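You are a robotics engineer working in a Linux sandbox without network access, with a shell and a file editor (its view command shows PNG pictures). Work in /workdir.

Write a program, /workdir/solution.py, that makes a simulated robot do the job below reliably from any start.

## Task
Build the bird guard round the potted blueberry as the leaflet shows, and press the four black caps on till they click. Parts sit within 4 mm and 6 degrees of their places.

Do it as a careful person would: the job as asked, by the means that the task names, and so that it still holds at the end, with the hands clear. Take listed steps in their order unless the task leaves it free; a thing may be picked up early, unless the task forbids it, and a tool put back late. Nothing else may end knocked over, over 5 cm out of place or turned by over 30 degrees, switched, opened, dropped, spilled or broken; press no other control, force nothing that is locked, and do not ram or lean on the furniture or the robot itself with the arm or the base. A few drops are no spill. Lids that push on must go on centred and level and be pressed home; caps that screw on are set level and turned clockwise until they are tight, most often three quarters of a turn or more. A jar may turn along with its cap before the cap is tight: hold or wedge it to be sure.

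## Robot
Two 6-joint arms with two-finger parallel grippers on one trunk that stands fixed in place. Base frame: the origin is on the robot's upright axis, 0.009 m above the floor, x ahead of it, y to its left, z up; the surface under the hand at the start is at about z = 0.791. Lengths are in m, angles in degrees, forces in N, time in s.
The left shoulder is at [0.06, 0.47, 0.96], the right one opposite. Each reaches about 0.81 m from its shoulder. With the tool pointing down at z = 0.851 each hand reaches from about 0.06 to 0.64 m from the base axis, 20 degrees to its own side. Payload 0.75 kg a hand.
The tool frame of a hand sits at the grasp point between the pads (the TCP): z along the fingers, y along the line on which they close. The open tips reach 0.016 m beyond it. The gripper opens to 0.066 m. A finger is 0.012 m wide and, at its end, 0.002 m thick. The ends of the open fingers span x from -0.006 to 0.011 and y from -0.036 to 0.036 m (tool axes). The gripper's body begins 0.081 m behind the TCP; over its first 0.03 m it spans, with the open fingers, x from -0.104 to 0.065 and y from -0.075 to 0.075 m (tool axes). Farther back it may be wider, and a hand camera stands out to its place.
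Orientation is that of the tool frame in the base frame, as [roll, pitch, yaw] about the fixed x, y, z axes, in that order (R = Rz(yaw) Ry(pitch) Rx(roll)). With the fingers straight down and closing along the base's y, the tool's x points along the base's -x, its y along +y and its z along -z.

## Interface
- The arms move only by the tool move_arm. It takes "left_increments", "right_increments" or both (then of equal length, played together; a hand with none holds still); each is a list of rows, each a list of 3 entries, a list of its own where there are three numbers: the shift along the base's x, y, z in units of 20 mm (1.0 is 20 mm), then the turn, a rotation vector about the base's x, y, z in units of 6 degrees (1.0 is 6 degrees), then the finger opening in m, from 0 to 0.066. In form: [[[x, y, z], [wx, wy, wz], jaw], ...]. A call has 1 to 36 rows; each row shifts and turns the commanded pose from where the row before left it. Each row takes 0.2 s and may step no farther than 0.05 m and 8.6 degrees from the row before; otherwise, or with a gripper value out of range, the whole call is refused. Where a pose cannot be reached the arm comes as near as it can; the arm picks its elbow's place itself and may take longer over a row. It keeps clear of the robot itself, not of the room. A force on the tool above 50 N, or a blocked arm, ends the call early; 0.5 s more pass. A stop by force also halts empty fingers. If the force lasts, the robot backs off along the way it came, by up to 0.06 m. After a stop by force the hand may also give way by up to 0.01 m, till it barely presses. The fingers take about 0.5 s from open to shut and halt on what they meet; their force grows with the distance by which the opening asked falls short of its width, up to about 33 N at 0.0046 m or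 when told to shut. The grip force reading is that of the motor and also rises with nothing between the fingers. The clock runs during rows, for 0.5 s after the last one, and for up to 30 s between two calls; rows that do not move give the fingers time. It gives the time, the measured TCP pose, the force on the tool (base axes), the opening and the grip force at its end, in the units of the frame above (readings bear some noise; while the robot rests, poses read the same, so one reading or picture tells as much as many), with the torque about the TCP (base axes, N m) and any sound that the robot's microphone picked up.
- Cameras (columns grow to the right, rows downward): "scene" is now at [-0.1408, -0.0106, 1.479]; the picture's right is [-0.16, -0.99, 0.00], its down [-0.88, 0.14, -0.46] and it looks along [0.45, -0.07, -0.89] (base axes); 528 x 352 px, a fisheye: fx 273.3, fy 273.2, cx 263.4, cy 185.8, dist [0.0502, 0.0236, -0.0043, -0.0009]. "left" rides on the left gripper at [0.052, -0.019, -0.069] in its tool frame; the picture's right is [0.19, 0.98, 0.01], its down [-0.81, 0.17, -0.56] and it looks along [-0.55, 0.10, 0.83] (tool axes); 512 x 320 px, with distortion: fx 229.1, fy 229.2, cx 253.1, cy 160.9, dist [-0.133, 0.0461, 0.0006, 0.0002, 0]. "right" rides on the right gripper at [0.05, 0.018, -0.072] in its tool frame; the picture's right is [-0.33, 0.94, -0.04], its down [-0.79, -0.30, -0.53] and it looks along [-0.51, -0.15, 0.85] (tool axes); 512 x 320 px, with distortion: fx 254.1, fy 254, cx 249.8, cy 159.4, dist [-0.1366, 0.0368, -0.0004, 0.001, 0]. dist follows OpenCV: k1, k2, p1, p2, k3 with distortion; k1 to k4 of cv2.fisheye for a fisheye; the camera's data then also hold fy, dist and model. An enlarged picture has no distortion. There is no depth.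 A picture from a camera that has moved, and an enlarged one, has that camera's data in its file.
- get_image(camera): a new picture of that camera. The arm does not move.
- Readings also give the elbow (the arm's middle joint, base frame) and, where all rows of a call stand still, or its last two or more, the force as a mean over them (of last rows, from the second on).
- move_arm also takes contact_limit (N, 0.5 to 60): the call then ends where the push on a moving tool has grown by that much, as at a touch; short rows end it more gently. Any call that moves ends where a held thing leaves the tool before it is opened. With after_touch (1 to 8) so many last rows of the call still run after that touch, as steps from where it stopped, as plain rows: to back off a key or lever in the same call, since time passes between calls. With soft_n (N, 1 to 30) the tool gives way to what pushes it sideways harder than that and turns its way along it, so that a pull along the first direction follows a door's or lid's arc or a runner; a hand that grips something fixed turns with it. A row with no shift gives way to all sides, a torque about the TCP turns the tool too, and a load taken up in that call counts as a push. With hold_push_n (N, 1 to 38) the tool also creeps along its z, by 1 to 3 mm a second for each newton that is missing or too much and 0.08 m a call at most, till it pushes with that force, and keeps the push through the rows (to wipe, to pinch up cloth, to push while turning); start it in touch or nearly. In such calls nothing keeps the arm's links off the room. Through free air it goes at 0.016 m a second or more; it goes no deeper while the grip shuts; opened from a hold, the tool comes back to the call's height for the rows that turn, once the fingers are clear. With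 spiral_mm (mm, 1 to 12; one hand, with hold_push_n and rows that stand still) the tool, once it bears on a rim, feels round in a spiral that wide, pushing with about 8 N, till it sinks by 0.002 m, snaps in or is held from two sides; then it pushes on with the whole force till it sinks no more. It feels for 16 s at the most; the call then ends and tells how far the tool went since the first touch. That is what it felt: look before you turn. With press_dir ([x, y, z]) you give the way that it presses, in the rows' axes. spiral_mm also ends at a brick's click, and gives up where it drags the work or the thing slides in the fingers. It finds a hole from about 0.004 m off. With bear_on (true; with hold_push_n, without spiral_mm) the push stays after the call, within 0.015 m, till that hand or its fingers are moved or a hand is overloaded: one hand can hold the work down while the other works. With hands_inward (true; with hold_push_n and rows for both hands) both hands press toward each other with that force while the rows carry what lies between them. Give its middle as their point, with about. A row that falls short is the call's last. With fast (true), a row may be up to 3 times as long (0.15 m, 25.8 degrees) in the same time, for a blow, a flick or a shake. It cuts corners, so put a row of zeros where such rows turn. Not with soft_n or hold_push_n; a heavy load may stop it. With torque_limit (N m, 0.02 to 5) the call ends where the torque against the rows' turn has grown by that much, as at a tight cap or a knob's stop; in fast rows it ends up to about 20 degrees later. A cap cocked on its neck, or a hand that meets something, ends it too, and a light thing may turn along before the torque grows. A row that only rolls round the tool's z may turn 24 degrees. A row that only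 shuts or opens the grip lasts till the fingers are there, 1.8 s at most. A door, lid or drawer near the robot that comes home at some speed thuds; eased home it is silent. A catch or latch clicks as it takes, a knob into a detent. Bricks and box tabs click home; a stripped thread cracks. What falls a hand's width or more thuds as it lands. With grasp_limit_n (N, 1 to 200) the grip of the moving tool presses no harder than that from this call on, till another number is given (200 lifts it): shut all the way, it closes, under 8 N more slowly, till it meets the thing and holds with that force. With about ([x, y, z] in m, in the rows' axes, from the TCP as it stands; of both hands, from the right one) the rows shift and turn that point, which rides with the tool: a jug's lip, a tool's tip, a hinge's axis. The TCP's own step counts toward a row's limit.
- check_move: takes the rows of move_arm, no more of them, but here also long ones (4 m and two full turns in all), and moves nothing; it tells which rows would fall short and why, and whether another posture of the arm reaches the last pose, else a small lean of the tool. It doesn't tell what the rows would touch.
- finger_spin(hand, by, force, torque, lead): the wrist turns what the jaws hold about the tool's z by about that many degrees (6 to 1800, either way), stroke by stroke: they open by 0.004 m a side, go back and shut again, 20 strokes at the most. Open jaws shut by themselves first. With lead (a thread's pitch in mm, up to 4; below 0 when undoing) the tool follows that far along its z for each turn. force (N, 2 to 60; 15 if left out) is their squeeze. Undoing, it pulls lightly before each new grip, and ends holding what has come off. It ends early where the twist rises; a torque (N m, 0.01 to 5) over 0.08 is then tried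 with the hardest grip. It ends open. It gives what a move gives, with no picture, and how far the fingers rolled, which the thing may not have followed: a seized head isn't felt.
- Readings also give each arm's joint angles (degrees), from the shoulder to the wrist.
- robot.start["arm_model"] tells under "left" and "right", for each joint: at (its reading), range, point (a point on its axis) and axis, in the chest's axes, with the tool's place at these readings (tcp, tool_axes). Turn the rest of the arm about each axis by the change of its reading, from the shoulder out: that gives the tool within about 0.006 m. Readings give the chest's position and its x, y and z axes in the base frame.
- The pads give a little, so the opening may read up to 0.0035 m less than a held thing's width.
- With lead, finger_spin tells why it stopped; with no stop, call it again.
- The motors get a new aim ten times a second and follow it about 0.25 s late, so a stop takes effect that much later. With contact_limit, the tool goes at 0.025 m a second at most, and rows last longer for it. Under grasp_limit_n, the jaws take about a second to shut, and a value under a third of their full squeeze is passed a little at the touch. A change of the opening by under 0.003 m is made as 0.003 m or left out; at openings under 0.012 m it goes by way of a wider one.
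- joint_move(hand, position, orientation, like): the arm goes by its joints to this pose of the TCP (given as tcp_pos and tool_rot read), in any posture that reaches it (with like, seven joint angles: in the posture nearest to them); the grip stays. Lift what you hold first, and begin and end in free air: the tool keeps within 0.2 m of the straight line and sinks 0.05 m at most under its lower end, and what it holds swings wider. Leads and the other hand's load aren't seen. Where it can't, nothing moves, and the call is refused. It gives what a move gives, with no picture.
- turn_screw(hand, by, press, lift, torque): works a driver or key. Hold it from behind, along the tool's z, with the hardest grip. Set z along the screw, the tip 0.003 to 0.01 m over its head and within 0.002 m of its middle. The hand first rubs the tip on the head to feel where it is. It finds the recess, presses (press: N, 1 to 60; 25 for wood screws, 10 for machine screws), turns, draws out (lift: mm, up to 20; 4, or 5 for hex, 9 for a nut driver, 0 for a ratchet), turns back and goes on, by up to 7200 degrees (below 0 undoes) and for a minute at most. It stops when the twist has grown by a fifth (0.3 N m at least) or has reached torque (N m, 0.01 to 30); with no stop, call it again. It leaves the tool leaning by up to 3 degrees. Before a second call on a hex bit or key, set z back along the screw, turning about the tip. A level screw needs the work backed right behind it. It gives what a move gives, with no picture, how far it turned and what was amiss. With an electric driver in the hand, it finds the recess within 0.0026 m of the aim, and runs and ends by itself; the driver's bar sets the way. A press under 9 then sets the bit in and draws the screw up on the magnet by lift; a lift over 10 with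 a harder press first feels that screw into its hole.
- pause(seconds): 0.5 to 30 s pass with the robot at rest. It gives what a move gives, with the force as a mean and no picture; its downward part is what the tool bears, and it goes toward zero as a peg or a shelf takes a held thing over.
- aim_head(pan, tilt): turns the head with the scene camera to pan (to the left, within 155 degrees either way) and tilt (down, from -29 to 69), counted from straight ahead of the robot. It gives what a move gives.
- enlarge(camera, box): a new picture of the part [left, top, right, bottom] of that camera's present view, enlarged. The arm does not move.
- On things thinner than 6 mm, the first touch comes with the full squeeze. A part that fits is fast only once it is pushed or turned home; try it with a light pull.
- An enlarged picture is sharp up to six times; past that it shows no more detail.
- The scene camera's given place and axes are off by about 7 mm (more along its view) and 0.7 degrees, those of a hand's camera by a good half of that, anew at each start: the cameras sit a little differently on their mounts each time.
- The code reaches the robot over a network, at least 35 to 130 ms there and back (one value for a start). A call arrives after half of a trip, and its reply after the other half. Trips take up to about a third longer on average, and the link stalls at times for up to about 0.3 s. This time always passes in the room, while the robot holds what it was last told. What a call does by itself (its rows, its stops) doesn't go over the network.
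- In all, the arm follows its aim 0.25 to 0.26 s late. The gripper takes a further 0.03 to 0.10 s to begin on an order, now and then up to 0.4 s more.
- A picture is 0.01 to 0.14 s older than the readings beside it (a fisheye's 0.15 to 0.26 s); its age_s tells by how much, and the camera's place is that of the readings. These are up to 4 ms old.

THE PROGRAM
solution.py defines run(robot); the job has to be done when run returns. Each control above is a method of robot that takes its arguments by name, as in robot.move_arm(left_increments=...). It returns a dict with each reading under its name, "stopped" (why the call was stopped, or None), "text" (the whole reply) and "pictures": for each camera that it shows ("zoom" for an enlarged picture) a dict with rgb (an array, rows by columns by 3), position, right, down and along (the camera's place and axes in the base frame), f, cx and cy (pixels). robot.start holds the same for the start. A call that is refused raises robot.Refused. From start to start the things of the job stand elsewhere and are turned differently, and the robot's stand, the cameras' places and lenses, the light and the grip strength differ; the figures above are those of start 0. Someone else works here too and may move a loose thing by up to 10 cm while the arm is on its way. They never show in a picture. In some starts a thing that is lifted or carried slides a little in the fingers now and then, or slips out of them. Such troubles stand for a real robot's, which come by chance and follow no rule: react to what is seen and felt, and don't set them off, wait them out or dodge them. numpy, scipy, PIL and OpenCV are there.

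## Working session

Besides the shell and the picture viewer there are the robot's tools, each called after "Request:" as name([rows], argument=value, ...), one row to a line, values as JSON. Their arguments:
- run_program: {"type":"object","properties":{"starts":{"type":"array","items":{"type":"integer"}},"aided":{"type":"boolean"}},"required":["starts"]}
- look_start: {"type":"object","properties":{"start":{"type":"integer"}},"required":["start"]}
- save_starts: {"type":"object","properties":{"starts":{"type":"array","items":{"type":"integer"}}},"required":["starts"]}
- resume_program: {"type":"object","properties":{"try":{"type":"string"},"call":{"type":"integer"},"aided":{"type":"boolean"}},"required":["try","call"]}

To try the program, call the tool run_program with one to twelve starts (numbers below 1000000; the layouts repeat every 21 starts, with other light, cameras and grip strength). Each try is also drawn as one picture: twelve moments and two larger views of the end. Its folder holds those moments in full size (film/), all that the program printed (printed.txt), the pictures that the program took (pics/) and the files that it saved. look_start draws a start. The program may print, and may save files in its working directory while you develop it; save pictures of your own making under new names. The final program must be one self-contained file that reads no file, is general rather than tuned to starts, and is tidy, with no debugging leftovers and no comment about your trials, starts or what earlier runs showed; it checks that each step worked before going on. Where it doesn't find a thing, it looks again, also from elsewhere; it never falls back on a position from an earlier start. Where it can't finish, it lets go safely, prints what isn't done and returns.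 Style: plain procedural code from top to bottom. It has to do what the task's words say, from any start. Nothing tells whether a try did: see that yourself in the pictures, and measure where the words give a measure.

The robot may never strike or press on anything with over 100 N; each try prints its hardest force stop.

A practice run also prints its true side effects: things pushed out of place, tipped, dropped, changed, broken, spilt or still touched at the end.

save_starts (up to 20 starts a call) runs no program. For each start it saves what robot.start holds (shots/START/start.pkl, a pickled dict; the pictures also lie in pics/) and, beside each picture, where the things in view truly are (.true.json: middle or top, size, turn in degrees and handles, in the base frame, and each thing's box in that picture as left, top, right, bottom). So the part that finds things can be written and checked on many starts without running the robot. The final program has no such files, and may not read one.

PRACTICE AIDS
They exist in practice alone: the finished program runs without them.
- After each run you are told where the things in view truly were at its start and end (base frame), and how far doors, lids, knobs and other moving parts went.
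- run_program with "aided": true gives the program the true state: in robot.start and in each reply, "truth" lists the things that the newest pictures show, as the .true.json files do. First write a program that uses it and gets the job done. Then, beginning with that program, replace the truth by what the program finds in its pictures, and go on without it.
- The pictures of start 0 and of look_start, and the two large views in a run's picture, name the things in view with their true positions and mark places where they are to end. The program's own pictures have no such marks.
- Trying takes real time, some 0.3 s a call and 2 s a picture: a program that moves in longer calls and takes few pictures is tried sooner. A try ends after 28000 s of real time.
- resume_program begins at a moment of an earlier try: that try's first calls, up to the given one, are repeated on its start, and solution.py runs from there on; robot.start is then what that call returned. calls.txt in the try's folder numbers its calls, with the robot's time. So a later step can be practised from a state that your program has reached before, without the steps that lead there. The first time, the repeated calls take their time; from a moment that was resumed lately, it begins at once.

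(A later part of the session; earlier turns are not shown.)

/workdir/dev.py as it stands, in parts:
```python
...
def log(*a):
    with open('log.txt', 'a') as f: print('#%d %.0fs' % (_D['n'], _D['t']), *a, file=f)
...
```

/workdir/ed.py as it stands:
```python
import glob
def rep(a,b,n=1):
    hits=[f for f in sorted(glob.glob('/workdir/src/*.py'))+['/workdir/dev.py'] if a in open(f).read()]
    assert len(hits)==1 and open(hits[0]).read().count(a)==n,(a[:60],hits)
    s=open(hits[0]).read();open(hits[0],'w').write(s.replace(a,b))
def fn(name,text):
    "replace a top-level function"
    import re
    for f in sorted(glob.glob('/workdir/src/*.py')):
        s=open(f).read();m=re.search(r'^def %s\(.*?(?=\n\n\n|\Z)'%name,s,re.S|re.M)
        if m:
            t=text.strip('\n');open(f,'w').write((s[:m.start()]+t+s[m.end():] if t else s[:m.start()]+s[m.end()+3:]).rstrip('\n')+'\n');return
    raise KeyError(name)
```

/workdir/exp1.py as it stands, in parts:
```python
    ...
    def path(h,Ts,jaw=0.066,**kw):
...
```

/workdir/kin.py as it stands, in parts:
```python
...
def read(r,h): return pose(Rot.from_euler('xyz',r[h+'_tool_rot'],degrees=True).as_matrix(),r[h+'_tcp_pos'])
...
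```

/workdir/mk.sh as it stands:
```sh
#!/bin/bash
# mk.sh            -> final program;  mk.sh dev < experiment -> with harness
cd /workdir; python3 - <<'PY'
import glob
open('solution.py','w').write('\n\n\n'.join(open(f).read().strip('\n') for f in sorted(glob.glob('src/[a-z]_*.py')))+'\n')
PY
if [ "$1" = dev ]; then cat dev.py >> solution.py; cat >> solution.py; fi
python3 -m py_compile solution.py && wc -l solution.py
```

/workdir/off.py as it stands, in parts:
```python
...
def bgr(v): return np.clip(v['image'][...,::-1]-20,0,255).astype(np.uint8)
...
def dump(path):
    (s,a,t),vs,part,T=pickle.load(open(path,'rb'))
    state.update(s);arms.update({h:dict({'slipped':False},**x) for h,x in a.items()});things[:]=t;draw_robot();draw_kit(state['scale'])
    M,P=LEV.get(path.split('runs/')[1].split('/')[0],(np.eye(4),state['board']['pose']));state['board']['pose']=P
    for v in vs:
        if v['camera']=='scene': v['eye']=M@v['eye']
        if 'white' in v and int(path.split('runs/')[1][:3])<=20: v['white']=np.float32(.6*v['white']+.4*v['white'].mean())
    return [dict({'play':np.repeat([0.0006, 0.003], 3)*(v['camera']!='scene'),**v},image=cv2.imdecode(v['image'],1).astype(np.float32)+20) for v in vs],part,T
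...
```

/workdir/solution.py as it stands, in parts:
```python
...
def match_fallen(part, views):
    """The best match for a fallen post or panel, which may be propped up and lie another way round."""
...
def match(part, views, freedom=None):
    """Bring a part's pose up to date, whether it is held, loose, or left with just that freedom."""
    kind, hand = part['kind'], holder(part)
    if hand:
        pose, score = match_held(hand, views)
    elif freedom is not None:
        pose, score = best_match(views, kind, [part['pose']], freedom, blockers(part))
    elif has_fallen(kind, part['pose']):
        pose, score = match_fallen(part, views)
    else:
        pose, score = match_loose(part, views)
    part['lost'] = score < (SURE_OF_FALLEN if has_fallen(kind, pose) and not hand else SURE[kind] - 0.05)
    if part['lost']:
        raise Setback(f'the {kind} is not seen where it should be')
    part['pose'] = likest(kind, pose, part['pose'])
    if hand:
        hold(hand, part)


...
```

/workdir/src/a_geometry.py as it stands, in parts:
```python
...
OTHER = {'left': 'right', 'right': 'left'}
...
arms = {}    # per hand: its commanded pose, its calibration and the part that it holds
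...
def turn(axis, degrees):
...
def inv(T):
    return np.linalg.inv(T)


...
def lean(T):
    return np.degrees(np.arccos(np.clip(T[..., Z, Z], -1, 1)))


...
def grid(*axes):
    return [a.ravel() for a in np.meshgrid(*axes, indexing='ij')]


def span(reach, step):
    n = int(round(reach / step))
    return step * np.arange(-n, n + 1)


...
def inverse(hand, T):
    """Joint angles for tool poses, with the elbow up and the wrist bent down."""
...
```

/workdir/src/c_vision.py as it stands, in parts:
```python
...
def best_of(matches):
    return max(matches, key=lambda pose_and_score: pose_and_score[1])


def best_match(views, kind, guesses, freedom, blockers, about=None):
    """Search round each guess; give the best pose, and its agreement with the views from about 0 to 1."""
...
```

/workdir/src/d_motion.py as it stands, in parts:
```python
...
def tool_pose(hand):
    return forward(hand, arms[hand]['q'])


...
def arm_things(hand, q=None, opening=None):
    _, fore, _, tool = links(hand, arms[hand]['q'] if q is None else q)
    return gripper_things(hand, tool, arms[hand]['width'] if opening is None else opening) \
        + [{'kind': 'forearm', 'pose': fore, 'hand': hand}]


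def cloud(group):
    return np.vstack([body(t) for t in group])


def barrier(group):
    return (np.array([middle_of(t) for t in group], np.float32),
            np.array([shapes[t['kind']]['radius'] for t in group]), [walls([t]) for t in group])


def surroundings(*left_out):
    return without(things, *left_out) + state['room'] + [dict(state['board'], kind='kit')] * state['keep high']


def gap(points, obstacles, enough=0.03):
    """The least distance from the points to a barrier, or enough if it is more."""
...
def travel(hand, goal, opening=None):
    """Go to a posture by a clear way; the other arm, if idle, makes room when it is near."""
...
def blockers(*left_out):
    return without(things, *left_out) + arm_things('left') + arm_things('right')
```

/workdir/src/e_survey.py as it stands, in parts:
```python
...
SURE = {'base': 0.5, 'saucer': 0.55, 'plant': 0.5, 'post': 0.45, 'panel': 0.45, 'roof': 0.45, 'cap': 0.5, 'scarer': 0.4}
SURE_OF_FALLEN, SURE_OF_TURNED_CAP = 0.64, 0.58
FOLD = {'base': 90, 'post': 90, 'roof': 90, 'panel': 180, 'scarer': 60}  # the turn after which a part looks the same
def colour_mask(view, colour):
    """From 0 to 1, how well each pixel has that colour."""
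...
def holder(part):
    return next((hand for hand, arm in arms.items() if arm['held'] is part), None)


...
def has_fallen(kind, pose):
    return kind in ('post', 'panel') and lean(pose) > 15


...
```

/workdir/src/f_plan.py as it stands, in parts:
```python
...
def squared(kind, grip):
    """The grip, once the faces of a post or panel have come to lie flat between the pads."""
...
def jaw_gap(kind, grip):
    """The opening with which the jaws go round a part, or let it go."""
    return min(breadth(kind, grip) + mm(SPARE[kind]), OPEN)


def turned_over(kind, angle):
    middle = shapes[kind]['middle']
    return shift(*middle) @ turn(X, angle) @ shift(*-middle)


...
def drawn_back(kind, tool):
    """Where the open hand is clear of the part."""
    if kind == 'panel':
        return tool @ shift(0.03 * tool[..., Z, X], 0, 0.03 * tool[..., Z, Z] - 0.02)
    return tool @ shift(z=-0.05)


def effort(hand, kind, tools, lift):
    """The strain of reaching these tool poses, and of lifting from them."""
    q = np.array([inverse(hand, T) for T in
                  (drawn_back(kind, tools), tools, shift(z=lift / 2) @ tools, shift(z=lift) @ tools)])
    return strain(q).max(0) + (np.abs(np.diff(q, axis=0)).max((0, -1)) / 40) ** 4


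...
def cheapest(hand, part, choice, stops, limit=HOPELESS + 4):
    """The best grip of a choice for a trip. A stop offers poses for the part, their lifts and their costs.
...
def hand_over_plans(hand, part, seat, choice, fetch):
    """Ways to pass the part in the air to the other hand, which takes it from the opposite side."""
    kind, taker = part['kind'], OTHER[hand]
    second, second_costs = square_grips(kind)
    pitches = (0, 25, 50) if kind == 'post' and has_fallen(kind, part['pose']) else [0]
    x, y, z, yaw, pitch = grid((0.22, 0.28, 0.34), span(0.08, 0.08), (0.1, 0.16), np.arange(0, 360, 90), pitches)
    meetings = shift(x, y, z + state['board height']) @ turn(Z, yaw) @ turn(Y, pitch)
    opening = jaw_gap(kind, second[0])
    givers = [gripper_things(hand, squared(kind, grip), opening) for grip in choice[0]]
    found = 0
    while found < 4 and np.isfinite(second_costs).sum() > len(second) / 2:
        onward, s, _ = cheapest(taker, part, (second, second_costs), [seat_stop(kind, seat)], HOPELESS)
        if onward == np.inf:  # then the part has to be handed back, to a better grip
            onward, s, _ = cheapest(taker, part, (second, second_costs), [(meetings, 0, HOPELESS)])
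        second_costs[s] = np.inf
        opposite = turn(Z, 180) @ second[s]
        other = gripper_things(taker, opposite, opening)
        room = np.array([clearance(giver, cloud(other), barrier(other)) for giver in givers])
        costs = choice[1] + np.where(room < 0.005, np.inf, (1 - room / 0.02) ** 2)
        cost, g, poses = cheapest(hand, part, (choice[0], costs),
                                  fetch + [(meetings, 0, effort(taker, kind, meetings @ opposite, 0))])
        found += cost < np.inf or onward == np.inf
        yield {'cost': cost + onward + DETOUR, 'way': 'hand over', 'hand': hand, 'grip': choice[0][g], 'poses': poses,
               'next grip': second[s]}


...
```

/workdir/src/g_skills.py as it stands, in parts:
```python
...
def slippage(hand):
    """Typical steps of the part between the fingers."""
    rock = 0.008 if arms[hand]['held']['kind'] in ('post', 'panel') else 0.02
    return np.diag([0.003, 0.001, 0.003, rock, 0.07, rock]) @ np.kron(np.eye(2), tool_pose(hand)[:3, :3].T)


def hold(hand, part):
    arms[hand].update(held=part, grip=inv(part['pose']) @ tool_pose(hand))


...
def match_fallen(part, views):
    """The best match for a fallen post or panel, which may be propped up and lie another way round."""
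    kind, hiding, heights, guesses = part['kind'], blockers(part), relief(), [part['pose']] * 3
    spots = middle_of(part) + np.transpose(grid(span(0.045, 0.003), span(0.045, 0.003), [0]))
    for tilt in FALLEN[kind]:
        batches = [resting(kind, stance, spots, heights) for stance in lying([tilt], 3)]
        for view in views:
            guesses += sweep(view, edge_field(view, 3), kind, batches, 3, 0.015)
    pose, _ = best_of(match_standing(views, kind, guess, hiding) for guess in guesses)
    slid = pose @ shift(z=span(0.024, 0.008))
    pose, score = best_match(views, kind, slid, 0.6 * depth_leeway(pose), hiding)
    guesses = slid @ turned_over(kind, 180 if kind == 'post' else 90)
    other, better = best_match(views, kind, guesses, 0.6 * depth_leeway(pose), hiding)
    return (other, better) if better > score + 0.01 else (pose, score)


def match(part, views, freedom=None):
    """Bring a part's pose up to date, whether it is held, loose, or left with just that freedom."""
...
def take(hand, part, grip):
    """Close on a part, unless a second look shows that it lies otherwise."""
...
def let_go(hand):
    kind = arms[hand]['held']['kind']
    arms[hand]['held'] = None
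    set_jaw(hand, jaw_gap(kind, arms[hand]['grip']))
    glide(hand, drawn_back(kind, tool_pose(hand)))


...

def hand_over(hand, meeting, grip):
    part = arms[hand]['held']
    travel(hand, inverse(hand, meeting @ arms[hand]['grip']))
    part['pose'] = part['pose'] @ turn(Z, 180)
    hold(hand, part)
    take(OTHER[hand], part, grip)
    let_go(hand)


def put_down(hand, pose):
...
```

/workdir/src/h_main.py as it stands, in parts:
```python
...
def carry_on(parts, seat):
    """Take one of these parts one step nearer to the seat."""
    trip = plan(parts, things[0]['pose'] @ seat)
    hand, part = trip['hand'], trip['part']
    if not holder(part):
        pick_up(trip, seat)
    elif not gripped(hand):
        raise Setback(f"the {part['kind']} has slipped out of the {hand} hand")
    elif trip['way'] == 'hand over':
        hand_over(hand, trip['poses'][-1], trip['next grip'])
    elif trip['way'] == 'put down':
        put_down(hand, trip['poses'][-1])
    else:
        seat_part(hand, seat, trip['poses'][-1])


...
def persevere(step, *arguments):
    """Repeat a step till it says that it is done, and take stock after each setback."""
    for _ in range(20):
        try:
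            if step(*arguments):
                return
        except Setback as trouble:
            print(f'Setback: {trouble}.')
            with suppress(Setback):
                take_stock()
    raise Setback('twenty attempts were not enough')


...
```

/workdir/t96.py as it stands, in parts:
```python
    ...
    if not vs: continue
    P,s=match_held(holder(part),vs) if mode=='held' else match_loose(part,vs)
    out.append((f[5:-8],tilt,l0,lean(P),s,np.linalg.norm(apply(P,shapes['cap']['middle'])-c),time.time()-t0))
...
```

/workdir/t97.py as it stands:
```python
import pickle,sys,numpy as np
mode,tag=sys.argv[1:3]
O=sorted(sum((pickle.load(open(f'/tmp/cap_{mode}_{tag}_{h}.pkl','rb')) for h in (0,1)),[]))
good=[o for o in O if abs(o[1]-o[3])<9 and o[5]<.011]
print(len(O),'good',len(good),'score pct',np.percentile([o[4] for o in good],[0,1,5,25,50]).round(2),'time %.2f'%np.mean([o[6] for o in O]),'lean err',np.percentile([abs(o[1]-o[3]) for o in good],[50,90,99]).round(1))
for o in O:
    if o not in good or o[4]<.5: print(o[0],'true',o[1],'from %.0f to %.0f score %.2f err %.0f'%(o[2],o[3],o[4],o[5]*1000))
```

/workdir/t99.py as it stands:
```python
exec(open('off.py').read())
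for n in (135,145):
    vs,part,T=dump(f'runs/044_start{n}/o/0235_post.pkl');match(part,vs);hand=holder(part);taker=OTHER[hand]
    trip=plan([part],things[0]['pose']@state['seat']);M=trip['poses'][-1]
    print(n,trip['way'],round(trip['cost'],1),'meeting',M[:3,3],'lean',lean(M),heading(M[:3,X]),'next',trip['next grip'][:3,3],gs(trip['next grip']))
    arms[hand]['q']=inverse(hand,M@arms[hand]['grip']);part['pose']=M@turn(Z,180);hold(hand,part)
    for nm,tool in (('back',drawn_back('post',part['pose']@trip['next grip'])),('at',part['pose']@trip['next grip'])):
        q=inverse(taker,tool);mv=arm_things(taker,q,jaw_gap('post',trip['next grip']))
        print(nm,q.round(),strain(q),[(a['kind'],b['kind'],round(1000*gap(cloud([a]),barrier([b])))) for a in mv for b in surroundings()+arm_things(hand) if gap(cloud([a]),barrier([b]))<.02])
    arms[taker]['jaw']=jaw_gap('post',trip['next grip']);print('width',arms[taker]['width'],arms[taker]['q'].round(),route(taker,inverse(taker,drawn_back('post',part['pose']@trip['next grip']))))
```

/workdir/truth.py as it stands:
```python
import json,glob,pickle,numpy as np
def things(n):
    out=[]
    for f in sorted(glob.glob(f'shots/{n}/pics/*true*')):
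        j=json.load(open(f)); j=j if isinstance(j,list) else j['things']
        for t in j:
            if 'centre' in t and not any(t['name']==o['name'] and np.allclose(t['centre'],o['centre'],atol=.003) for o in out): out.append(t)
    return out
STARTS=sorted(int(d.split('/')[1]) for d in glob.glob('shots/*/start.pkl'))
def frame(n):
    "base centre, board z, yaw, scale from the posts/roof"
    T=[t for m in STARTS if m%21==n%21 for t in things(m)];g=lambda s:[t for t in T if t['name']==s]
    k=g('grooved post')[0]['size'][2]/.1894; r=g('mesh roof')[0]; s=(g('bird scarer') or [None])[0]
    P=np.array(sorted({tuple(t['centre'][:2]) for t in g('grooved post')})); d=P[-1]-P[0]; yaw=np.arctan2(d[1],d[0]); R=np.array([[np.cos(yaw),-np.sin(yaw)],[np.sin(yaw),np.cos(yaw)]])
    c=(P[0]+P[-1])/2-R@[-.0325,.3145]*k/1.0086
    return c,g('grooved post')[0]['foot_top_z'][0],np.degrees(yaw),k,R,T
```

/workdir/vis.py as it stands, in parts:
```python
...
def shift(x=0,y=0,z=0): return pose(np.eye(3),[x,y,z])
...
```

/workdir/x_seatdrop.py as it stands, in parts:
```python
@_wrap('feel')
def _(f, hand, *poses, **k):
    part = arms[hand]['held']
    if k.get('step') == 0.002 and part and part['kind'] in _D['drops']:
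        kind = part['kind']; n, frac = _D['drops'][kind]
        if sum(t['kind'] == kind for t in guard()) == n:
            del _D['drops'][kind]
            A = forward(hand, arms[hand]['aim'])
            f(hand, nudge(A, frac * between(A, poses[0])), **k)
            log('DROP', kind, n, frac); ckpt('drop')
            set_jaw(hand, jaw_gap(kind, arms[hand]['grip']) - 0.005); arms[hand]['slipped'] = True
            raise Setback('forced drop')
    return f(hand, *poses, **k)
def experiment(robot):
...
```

View /workdir/v/m.png

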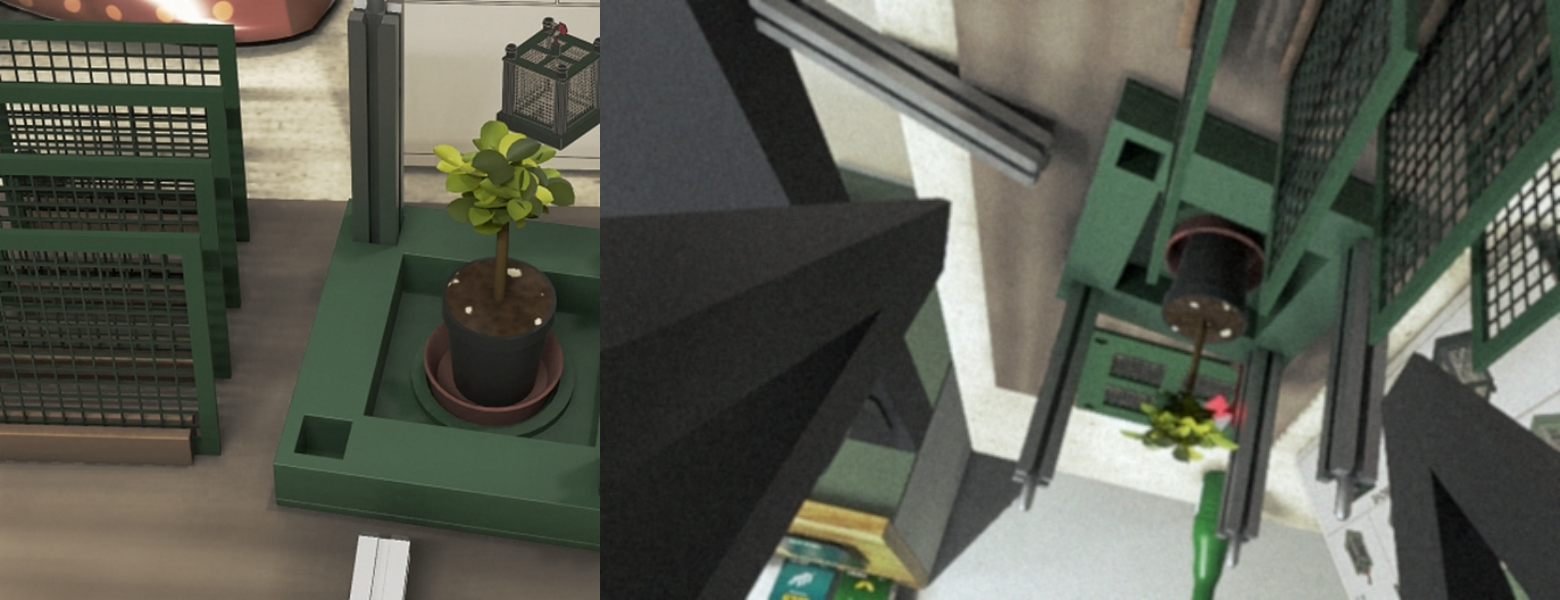

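```bash
cd /workdir && python3 - <<'EOF'
import sys; sys.path.insert(0,'/workdir')
from ed import *
fn('hand_over','''
def hand_over(hand, meeting, grip):
    part = arms[hand]['held']
    travel(hand, inverse(hand, meeting @ arms[hand]['grip']))
    take(OTHER[hand], part, turn(Z, 180) @ grip)
    let_go(hand)
    part['pose'] = part['pose'] @ turn(Z, 180)
    hold(OTHER[hand], part)
''')
rep('''        cost, g, poses = cheapest(hand, part, (choice[0], costs),
                                  fetch + [(meetings, 0, effort(taker, kind, meetings @ opposite, 0))])
''','''        taking = effort(taker, kind, meetings @ opposite, 0)
        for i in np.flatnonzero(taking < np.inf):
            coming = arm_things(taker, inverse(taker, drawn_back(kind, meetings[i] @ opposite)), opening)
            taking[i] += (2 - gap(cloud(coming), obstacles, 0.02) / 0.01) ** 4
        cost, g, poses = cheapest(hand, part, (choice[0], costs), fetch + [(meetings, 0, taking)])
''')
rep('''    opening = jaw_gap(kind, second[0])
''','''    opening, obstacles = jaw_gap(kind, second[0]), barrier(surroundings(part))
''')
rep("    return (other, better) if better > score + 0.01 else (pose, score)","    return (other, better) if better > score + 0.01 + 0.1 * (lean(other) > 135) else (pose, score)")
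rep("for _ in range(20):","for _ in range(30):")
rep("twenty attempts","thirty attempts")
EOF
python3 t99.py | cut -c1-200; tail -22 runs/044_start132/log.txt | cut -c1-140; cat t74.py; ls runs/*/o/*survey.pkl | wc -l
cat > t100.py <<'EOF'
exec(open('off.py').read())
vs,_,T=dump('runs/044_start132/o/0261_survey.pkl');v=vs[0]
print([(t['centre'],t['tilt']) for t in T if t['name']=='grooved post'])
m=colour_mask(v,'grey');cv2.imwrite('v/m.png',np.hstack([bgr(v)[300:940,400:1000],cv2.cvtColor((m*255).astype(np.uint8),8)[300:940,400:1000]]))
EOF
python3 t100.py
```

```text
135 hand over 9.8 meeting [ 0.34 -0.08  0.92] lean 25.000000000000004 180.0 next [0.   0.   0.08] t75 h0
back [ 90.  57.  59. -99.  94. 116.] 0.0 []
at [  85.   56.   58. -102.   90.  115.] 0.0 [('finger', 'post', 9), ('finger', 'post', 9)]
width 0.0658 [  1. -42.  92.  -0. 100.   1.] [array([  1.19, -41.7 ,  91.86,  -0.36, 100.23,   0.8 ]), array([ 53.05,   0.  ,  89.99, -11.79, 100.35,   9.68]), array([ 90.5 ,  34.48,  70.17,  -6.  , 1
145 hand over 2.7 meeting [0.28 0.08 0.98] lean 50.0 -90.00000000000001 next [0.   0.   0.16] t45 h0
back [  39.   -0.  131.  122.   66. -140.] 0.03149724695294307 [('finger', 'post', 13), ('finger', 'post', 13)]
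at [  46.    5.  124.  127.   60. -141.] 0.06356761233845679 [('finger', 'post', 9), ('finger', 'post', 9)]
width 0.042 [  1. -42.  92.  -1. 100.   0.] [array([  0.65, -42.22,  92.39,  -0.54,  99.64,   0.44]), array([  5.45, -40.26,  98.9 ,  14.39,  94.59,  -3.48]), array([  36.79,   -3.43,  128.5 ,  117.58
#544 1685s   to seat [ -1.6   2.4 -37.    4.7   3.3   0.3] base [-0.3 -0.2  0.   0.1] err [-4.6  5.  18.1] lean 5.8/174
#550 1692s match post slr 0.50 [-1.8  0.2 -0.1 -0.1  0.8  0. ] 
#550 1692s   to seat [ -0.1   0.5 -19.   -0.1  -0.2   0.2] base [0.4 0.2 0.  0. ] err [-3.   3.1 17.7] lean 0.2/180
#555 1696s match post slr 0.50 [-0.5 -0.5  0.3  0.   0.1 -0. ] 
#555 1696s   to seat [  0.4  -2.  -38.5  -0.3  -0.7  -0.1] base [-0.2 -0.   0.  -0. ] err [-2.8  3.2 18.2] lean 0.8/179
#561 1700s match post slr 0.51 [-0.7 -0.4  0.6 -0.1  0.   0.1] 
#561 1700s   to seat [ -0.8   1.1 -37.9   4.5   3.4   0. ] base [-0.3 -0.2  0.   0.1] err [-4.7  4.8 19.1] lean 5.6/174
#568 1708s match post slr 0.51 [-1.3 -0.3 -0.4 -0.1  0.6  0.1] 
#568 1708s   to seat [ -0.2   0.6 -19.4   0.1   0.3   0. ] base [-0.1 -0.2  0.   0.1] err [-2.5  3.7 18.1] lean 0.3/180
#573 1712s match post slr 0.50 [-0.5 -0.3 -0.1  0.   0.1  0. ] 
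#573 1712s   to seat [ -0.2  -1.1 -37.   -0.2  -0.3  -0. ] base [-0.5  0.2  0.   0.1] err [-3.   2.9 18.8] lean 0.4/180
#583 1719s match post slr 0.53 [-1.1 -0.3  0.1 -0.2  0.3  0.1] 
#583 1719s   to seat [ -0.    2.6 -35.7   4.5   3.2   0.1] base [-0.3 -0.2  0.   0. ] err [-4.5  4.9 18.1] lean 5.6/174
#589 1726s match post slr 0.50 [-2.2  0.2 -1.8 -0.   1.7  0.1] 
#589 1726s   to seat [ -1.    4.8 -23.5   0.3  -0.2   0.3] base [0.  0.4 0.  0.1] err [-3.   3.9 16.3] lean 0.3/180
#594 1730s match post slr 0.48 [-0.9 -0.3  1.7  0.   0.1 -0. ] 
#594 1730s   to seat [  1.    2.2 -39.7   0.   -1.2   0. ] base [-0.  -0.2 -0.  -0. ] err [-3.2  3.  18.5] lean 1.2/179
#600 1734s match post slr 0.49 [-0.4 -0.6 -2.1 -0.1  0.3  0.2] 
#600 1734s   to seat [ -2.4   0.9 -35.2   4.5   3.2   0.2] base [-0.2 -0.2  0.   0.1] err [-4.5  4.5 16.6] lean 5.5/174
#606 1740s match post slr 0.52 [-0.2 -0.1 -0.2 -0.3  0.3  0.2] 
#606 1740s   to seat [ -0.1   0.5 -18.   -0.2   0.5  -0.3] base [-0.1  0.6  0.  -0.2] err [-3.   3.  16.8] lean 0.5/179
#611 1758s END 6
"survey + inspect"
exec(open('off.py').read())
if sys.argv[1]=='0':
  ims=[]
  for n in('0298','0364'):
    vs,part,T=dump('runs/024_start67/o/%s_panel.pkl'%n)
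    top=apply(part['pose'],[0,0,.14]);h=min(holder_poses('panel'),key=lambda p:np.linalg.norm(p[:2,3]-top[:2]));part['pose']=h
    match(part,vs);ims+=[overlay(v,[part],blockers(),1.3*440/max(v['image'].shape)) for v in vs[:2]];print([u for u in T if u['name']==NAME['panel']][:4])
  cv2.imwrite('v/a.jpg',tile(ims,2))
for d in sorted(glob.glob('runs/02[34]_start*'))[int(sys.argv[1])::2]:
    (v,),_,T=dump(sorted(glob.glob(d+'/o/*survey.pkl'))[0]);del things[2:];t0=time.time();survey(v);W=list(things);t1=time.time()-t0
    print(d[5:],*['%s%d'%(t['kind'][:2],100*t['score'])+('' if any(u['name']==NAME[t['kind']] and np.linalg.norm(middle_of(t)-u['centre'])<.014 for u in T) else '*') for t in W[2:]],'%.0fs'%t1)
    vs,_,T=dump(sorted(glob.glob(d+'/o/*panel.pkl'))[0]);things[:]=W;state['board']=W[1];out=[]
    for p in sorted(loose('panel'),key=lambda p:p['pose'][0,3]):
        with suppress(Setback): match(p,vs)
        m=middle_of(p);u=min([u for u in T if u['name']==NAME['panel']],key=lambda u:np.linalg.norm(m-u['centre']));out.append('%s %.1f/%d%s'%((1000*(m-u['centre'])).round().astype(int),lean(p['pose']),u['tilt'],'L'*int(p['lost'])))
    print('    ',*out,len(astray('panel')),flush=True)
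629
[([0.528, -0.123, 0.916], 0), ([0.266, 0.023, 0.817], 104), ([0.389, -0.099, 0.916], 0), ([0.553, 0.017, 0.916], 0), ([0.528, -0.123, 0.916], 0), ([0.266, 0.023, 0.817], 104), ([0.389, -0.099, 0.916], 0), ([0.553, 0.017, 0.916], 0)]
```

View /workdir/v/m.png

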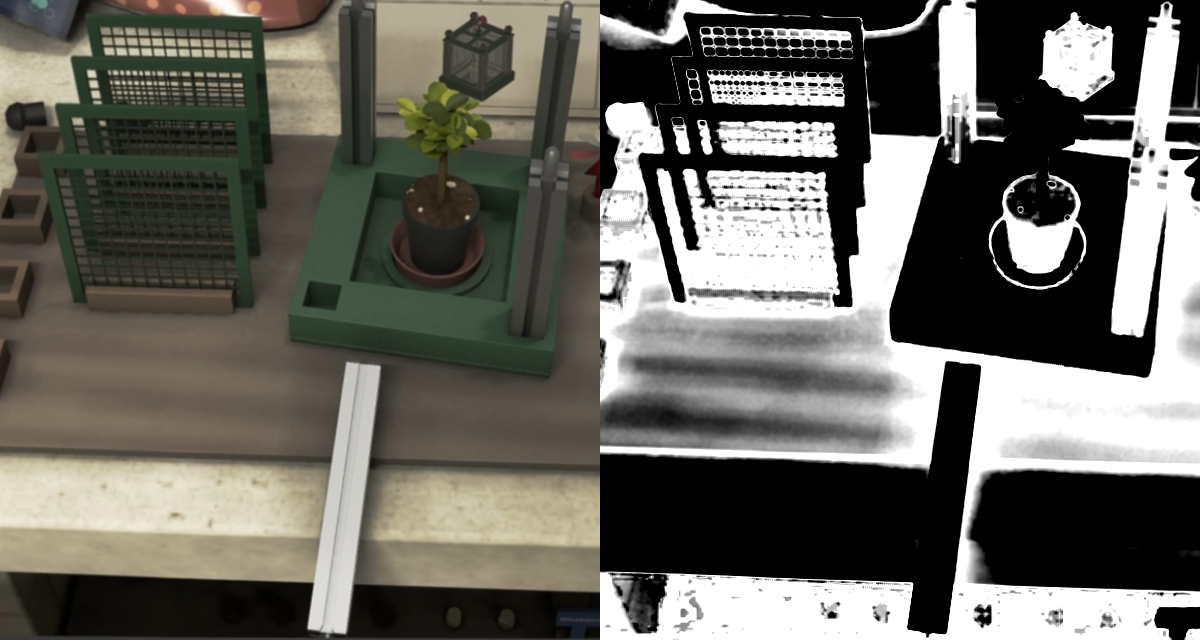

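```bash
cd /workdir && python3 - <<'EOF'
import sys; sys.path.insert(0,'/workdir')
from ed import *
fn('match_held','''
def other_holds(kind, pose, pads):
    """Other ways in which a part may sit between the pads: swung round, and a cap or post also the other way up."""
    swing, skew = grid(np.arange(0, 360, 24), span(30, 30)) if kind == 'cap' else grid(span(45, 15), [0])
    swung = pads @ turn(Z, skew) @ turn(Y, swing) @ inv(pads) @ pose
    return [*swung, *pose @ shift(z=span(0.02, 0.01)) @ turned_over(kind, 180)] if kind == 'post' else swung


def match_held(hand, views):
    """The best match for a held part.

    If that is poor, it may sit quite otherwise. Or the cameras disagree; then the hand's own one counts."""
    part, tool = arms[hand]['held'], tool_pose(hand)
    kind, hiding, pads = part['kind'], blockers(part), tool @ shift(0.004, 0, 0.01)
    guess = tool @ inv(squared(kind, arms[hand]['grip']))
    guesses = guess @ turn(Z, span(16, 8) if kind == 'scarer' else [0])
    if has_fallen(kind, guess):
        guesses = guess @ shift(z=span(0.024, 0.008))
    pose, score = best_match(views, kind, guesses, slippage(hand), hiding, tool[:3, 3])
    if score > SURE[kind] + (0.14 if kind == 'cap' else 0.1):
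        return pose, score
    freedom = slippage(hand) * np.c_[[2, 2, 2, 4, 2, 4]]
    matches = [best_match(views, kind, [other], freedom, hiding, pads[:3, 3])
               for other in other_holds(kind, guess, pads)]
    off_pads = [gap(pads[None, :3, 3], barrier([dict(part, pose=other)])) for other, _ in [*matches, (guess, 0)]]
    matches = [(other, better) for (other, better), off in zip(matches, off_pads)
               if off < max(off_pads[-1], 0) + 0.003 and better > score + 0.06
               and (better > SURE_OF_FLIPPED or lean(inv(guess) @ other) < 55)]
    pose, score = best_of([(pose, score), *matches])
    if score > SURE[kind]:
        return pose, score
    own = [view for view in views if view['camera'] == hand]
    other, better = best_match(own, kind, guesses, slippage(hand), hiding, tool[:3, 3])
    return best_of([(pose, score), (other, better - 0.15)])
''')
rep("SURE_OF_FALLEN, SURE_OF_TURNED_CAP = 0.64, 0.58","SURE_OF_FALLEN, SURE_OF_FLIPPED = 0.64, 0.58")
EOF
cat > t101.py <<'EOF'
exec(open('off.py').read())
import re
fs=[]
for r in ('025','026','027','028','037','040','042','044'):
  for d in sorted(glob.glob(f'runs/{r}_start*')):
    if os.path.exists(d+'/log.txt'):
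      fs+=[(d+'/o/%04d_post.pkl'%int(m[1]),float(m[2])) for l in open(d+'/log.txt') for m in [re.match(r'#(\d+) \S+ match post \w+ (0\.\d+)',l)] if m and float(m[2])<.59]
print(len(fs))
bad=[f for f in fs if '044_start132' in f[0]];fs=[f for f in fs if f not in bad]+bad[::6]
for f,s0 in fs[int(sys.argv[1])::2]:
    if not os.path.exists(f): continue
    vs,part,T=dump(f)
    if holder(part) and vs:
        P,s=match_held(holder(part),vs)
        if lean(inv(part['pose'])@P)>8 or '044_start132' in f: print(f[5:],s0,'%.2f'%s,'turned %.0f'%lean(inv(part['pose'])@P))
EOF
python3 t101.py 0 & python3 t101.py 1; wait; python3 t96.py held 0 d & python3 t96.py held 1 d; wait; python3 t97.py held d
```

```text
40
027_start99/o/0262_post.pkl 0.54 0.61 turned 180
028_start109/o/0330_post.pkl 0.47 0.59 turned 14
028_start109/o/0358_post.pkl 0.44 0.65 turned 180
044_start133/o/0365_post.pkl 0.53 0.67 turned 180
044_start133/o/0390_post.pkl 0.47 0.64 turned 180
044_start132/o/0589_post.pkl 0.5 0.72 turned 178
40
028_start109/o/0336_post.pkl 0.51 0.66 turned 157
028_start109/o/0372_post.pkl 0.58 0.52 turned 32
044_start133/o/0280_post.pkl 0.41 0.66 turned 173
044_start133/o/0370_post.pkl 0.5 0.67 turned 174
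044_start132/o/0550_post.pkl 0.5 0.73 turned 179
147 good 144 score pct [0.48 0.54 0.59 0.66 0.72] time 2.01 lean err [0.5 2.3 3.3]
026_start101/o/0571 true 3 from 0 to 0 score 0.48 err 3
040_start229/o/0514 true 13 from 1 to 1 score 0.78 err 3
040_start229/o/0519 true 13 from 0 to 0 score 0.66 err 2
040_start229/o/0524 true 13 from 0 to 1 score 0.68 err 3
```

```bash
cd /workdir && grep -h "^#262 " runs/027_start99/log.txt | cut -c1-170; grep -h "^#\(330\|336\|358\|372\) " runs/028_start109/log.txt | cut -c1-170;  grep -h "^#\(280\|365\|370\|390\) " runs/044_start133/log.txt | cut -c1-170
```

```text
#262 425s match post lr 0.54 [-0.8 -0.3  1.3 -0.2  0.1  0.1] 
#262 425s   to seat [  0.    0.4 -14.5   0.1  -0.1  -0.2] base [-0.   0.2  0.  -0. ] err [1.7 2.  0.7] lean 0.2/0
#330 567s match post sl 0.47 [ -2.6  -0.3 -13.  -12.1   4.2   1.6] err [ 4.2 16.9 -4.7] lean 77.6/104
#330 567s plan left seat 0.4 grip [-3.9 -0.2 80.5] t62 [[65, 31, 99, -76, 62, 121]]
#330 567s CKPT seat_part wall 689 cpu 134
#336 583s match post lr 0.51 [-26.1  -0.9  10.1  -0.9  22.7   0.8] 
#336 583s   to seat [ 18.8   6.2 -77.    2.1 -16.3   2.2] base [-0.2  0.1 -0.   0.2] err [ 1.6  3.6 -5.6] lean 16.4/163
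#336 583s SETBACK the post has turned in the fingers ['advance', 'carry_on', 'seat_part', 'line_up']
#358 603s match post slr 0.44 [ 34.6   8.1  36.3   5.  -30.6   5.2] 
#358 603s   to seat [ -43.7   -0.5 -125.5   -5.3   39.3   -3.5] base [-0.1 -0.1 -0.  -0. ] err [-6.7  1.3  9.8] lean 39.7/171
#358 603s SETBACK the post has turned in the fingers ['advance', 'carry_on', 'seat_part', 'line_up']
#372 619s match post slr 0.58 [-38.5  -2.7  10.7  -4.1  30.7  -7.6] 
#372 619s   to seat [ 20.9  12.5 -99.3   8.8 -22.    9.1] base [ 0.   0.2  0.  -0. ] err [12.3  5.9 17.5] lean 23.7/157
#372 619s SETBACK the post has turned in the fingers ['advance', 'carry_on', 'seat_part', 'line_up']
#280 680s match post slr 0.41 [-17.2   1.4   6.    0.2   7.2  -0.2] 
#280 680s   to seat [ 11.5   0.3 -30.5  -0.5  -6.    0.1] base [-0.1 -0.1  0.  -0. ] err [  0.1  -0.9 -20.5] lean 6.0/6
#365 778s match post slr 0.53 [ 0.3  0.5 -0.7  0.  -0.1  0.1] 
#365 778s   to seat [ -3.1  -5.2 -21.7  -0.8   0.5  -0.2] base [0.1 0.1 0.  0. ] err [  2.5  -0.9 -28.7] lean 1.0/1
#370 782s match post slr 0.50 [ 3.  14.3  3.5  5.2 -1.2  0.2] 
#370 782s   to seat [ -3.   -5.  -24.   -3.8   1.9  -1. ] base [-0.  0.  0. -0.] err [  3.    0.9 -25.6] lean 4.2/4
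#390 798s match post slr 0.47 [-0.4 -2.7  1.8 -1.   0.1 -0.2] 
#390 798s   to seat [  0.2   3.1 -32.7  -1.9   3.9  -0. ] base [-0.  -0.1  0.  -0. ] err [  4.2  -0.9 -24. ] lean 4.4/5
```

```bash
cd /workdir && python3 - <<'EOF'
import sys; sys.path.insert(0,'/workdir')
from ed import *
fn('other_holds','''
def other_holds(part, pose, pads):
    """Other ways in which a part may sit between the pads: swung round, or a post slid along.

    A post that was picked up after a fall may also be upside down."""
    kind = part['kind']
    swing, skew = grid(np.arange(0, 360, 24), span(30, 30)) if kind == 'cap' else grid(span(45, 15), [0])
    holds = [*pads @ turn(Z, skew) @ turn(Y, swing) @ inv(pads) @ pose]
    if kind == 'post':
        for angle in (0, 180) if part.get('fell') else [0]:
            holds += [*pose @ shift(z=span(0.03, 0.01)) @ turned_over(kind, angle)]
    return holds
''')
rep("other_holds(kind, guess, pads)","other_holds(part, guess, pads)")
rep('''        pose, score = match_fallen(part, views)
    else:''','''        pose, score = match_fallen(part, views)
        part['fell'] = True
    else:''')
EOF
sed -i "s/    if holder(part) and vs:/    part['fell']='start109' in f or '044_start132' in f\n    if holder(part) and vs:/; s/if lean(inv(part\['pose'\])@P)>8 or/if np.linalg.norm(between(part['pose'],P)[:3])>.008 or/; s/'turned %.0f'%lean(inv(part\['pose'\])@P))/'turned %.0f'%lean(inv(part['pose'])@P),md(between(part['pose'],P))[:3])/" t101.py; python3 t101.py 0 & python3 t101.py 1; wait
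cp -r src old/src_045; ./mk.sh; awk 'length>120' solution.py
```

```text
40
028_start109/o/0330_post.pkl 0.47 0.63 turned 14 [ -0.8  -0.5 -15.2]
028_start109/o/0358_post.pkl 0.44 0.66 turned 180 [-28.5   1.7 191.1]
044_start133/o/0365_post.pkl 0.53 0.68 turned 0 [-0.2  0.1 27.5]
044_start133/o/0390_post.pkl 0.47 0.68 turned 1 [-2.3 -3.3 26.7]
044_start132/o/0589_post.pkl 0.5 0.72 turned 178 [ -1.    1.4 168.2]
40
028_start109/o/0336_post.pkl 0.51 0.66 turned 158 [ 28.4   2.7 198.3]
028_start109/o/0372_post.pkl 0.58 0.50 turned 31 [-36.3  -2.4  10. ]
044_start133/o/0280_post.pkl 0.41 0.67 turned 7 [-14.7   2.4  27. ]
044_start133/o/0370_post.pkl 0.5 0.68 turned 6 [ 2.3 12.9 29.8]
044_start132/o/0550_post.pkl 0.5 0.73 turned 179 [ -1.1   0.5 170. ]
2435 solution.py
```

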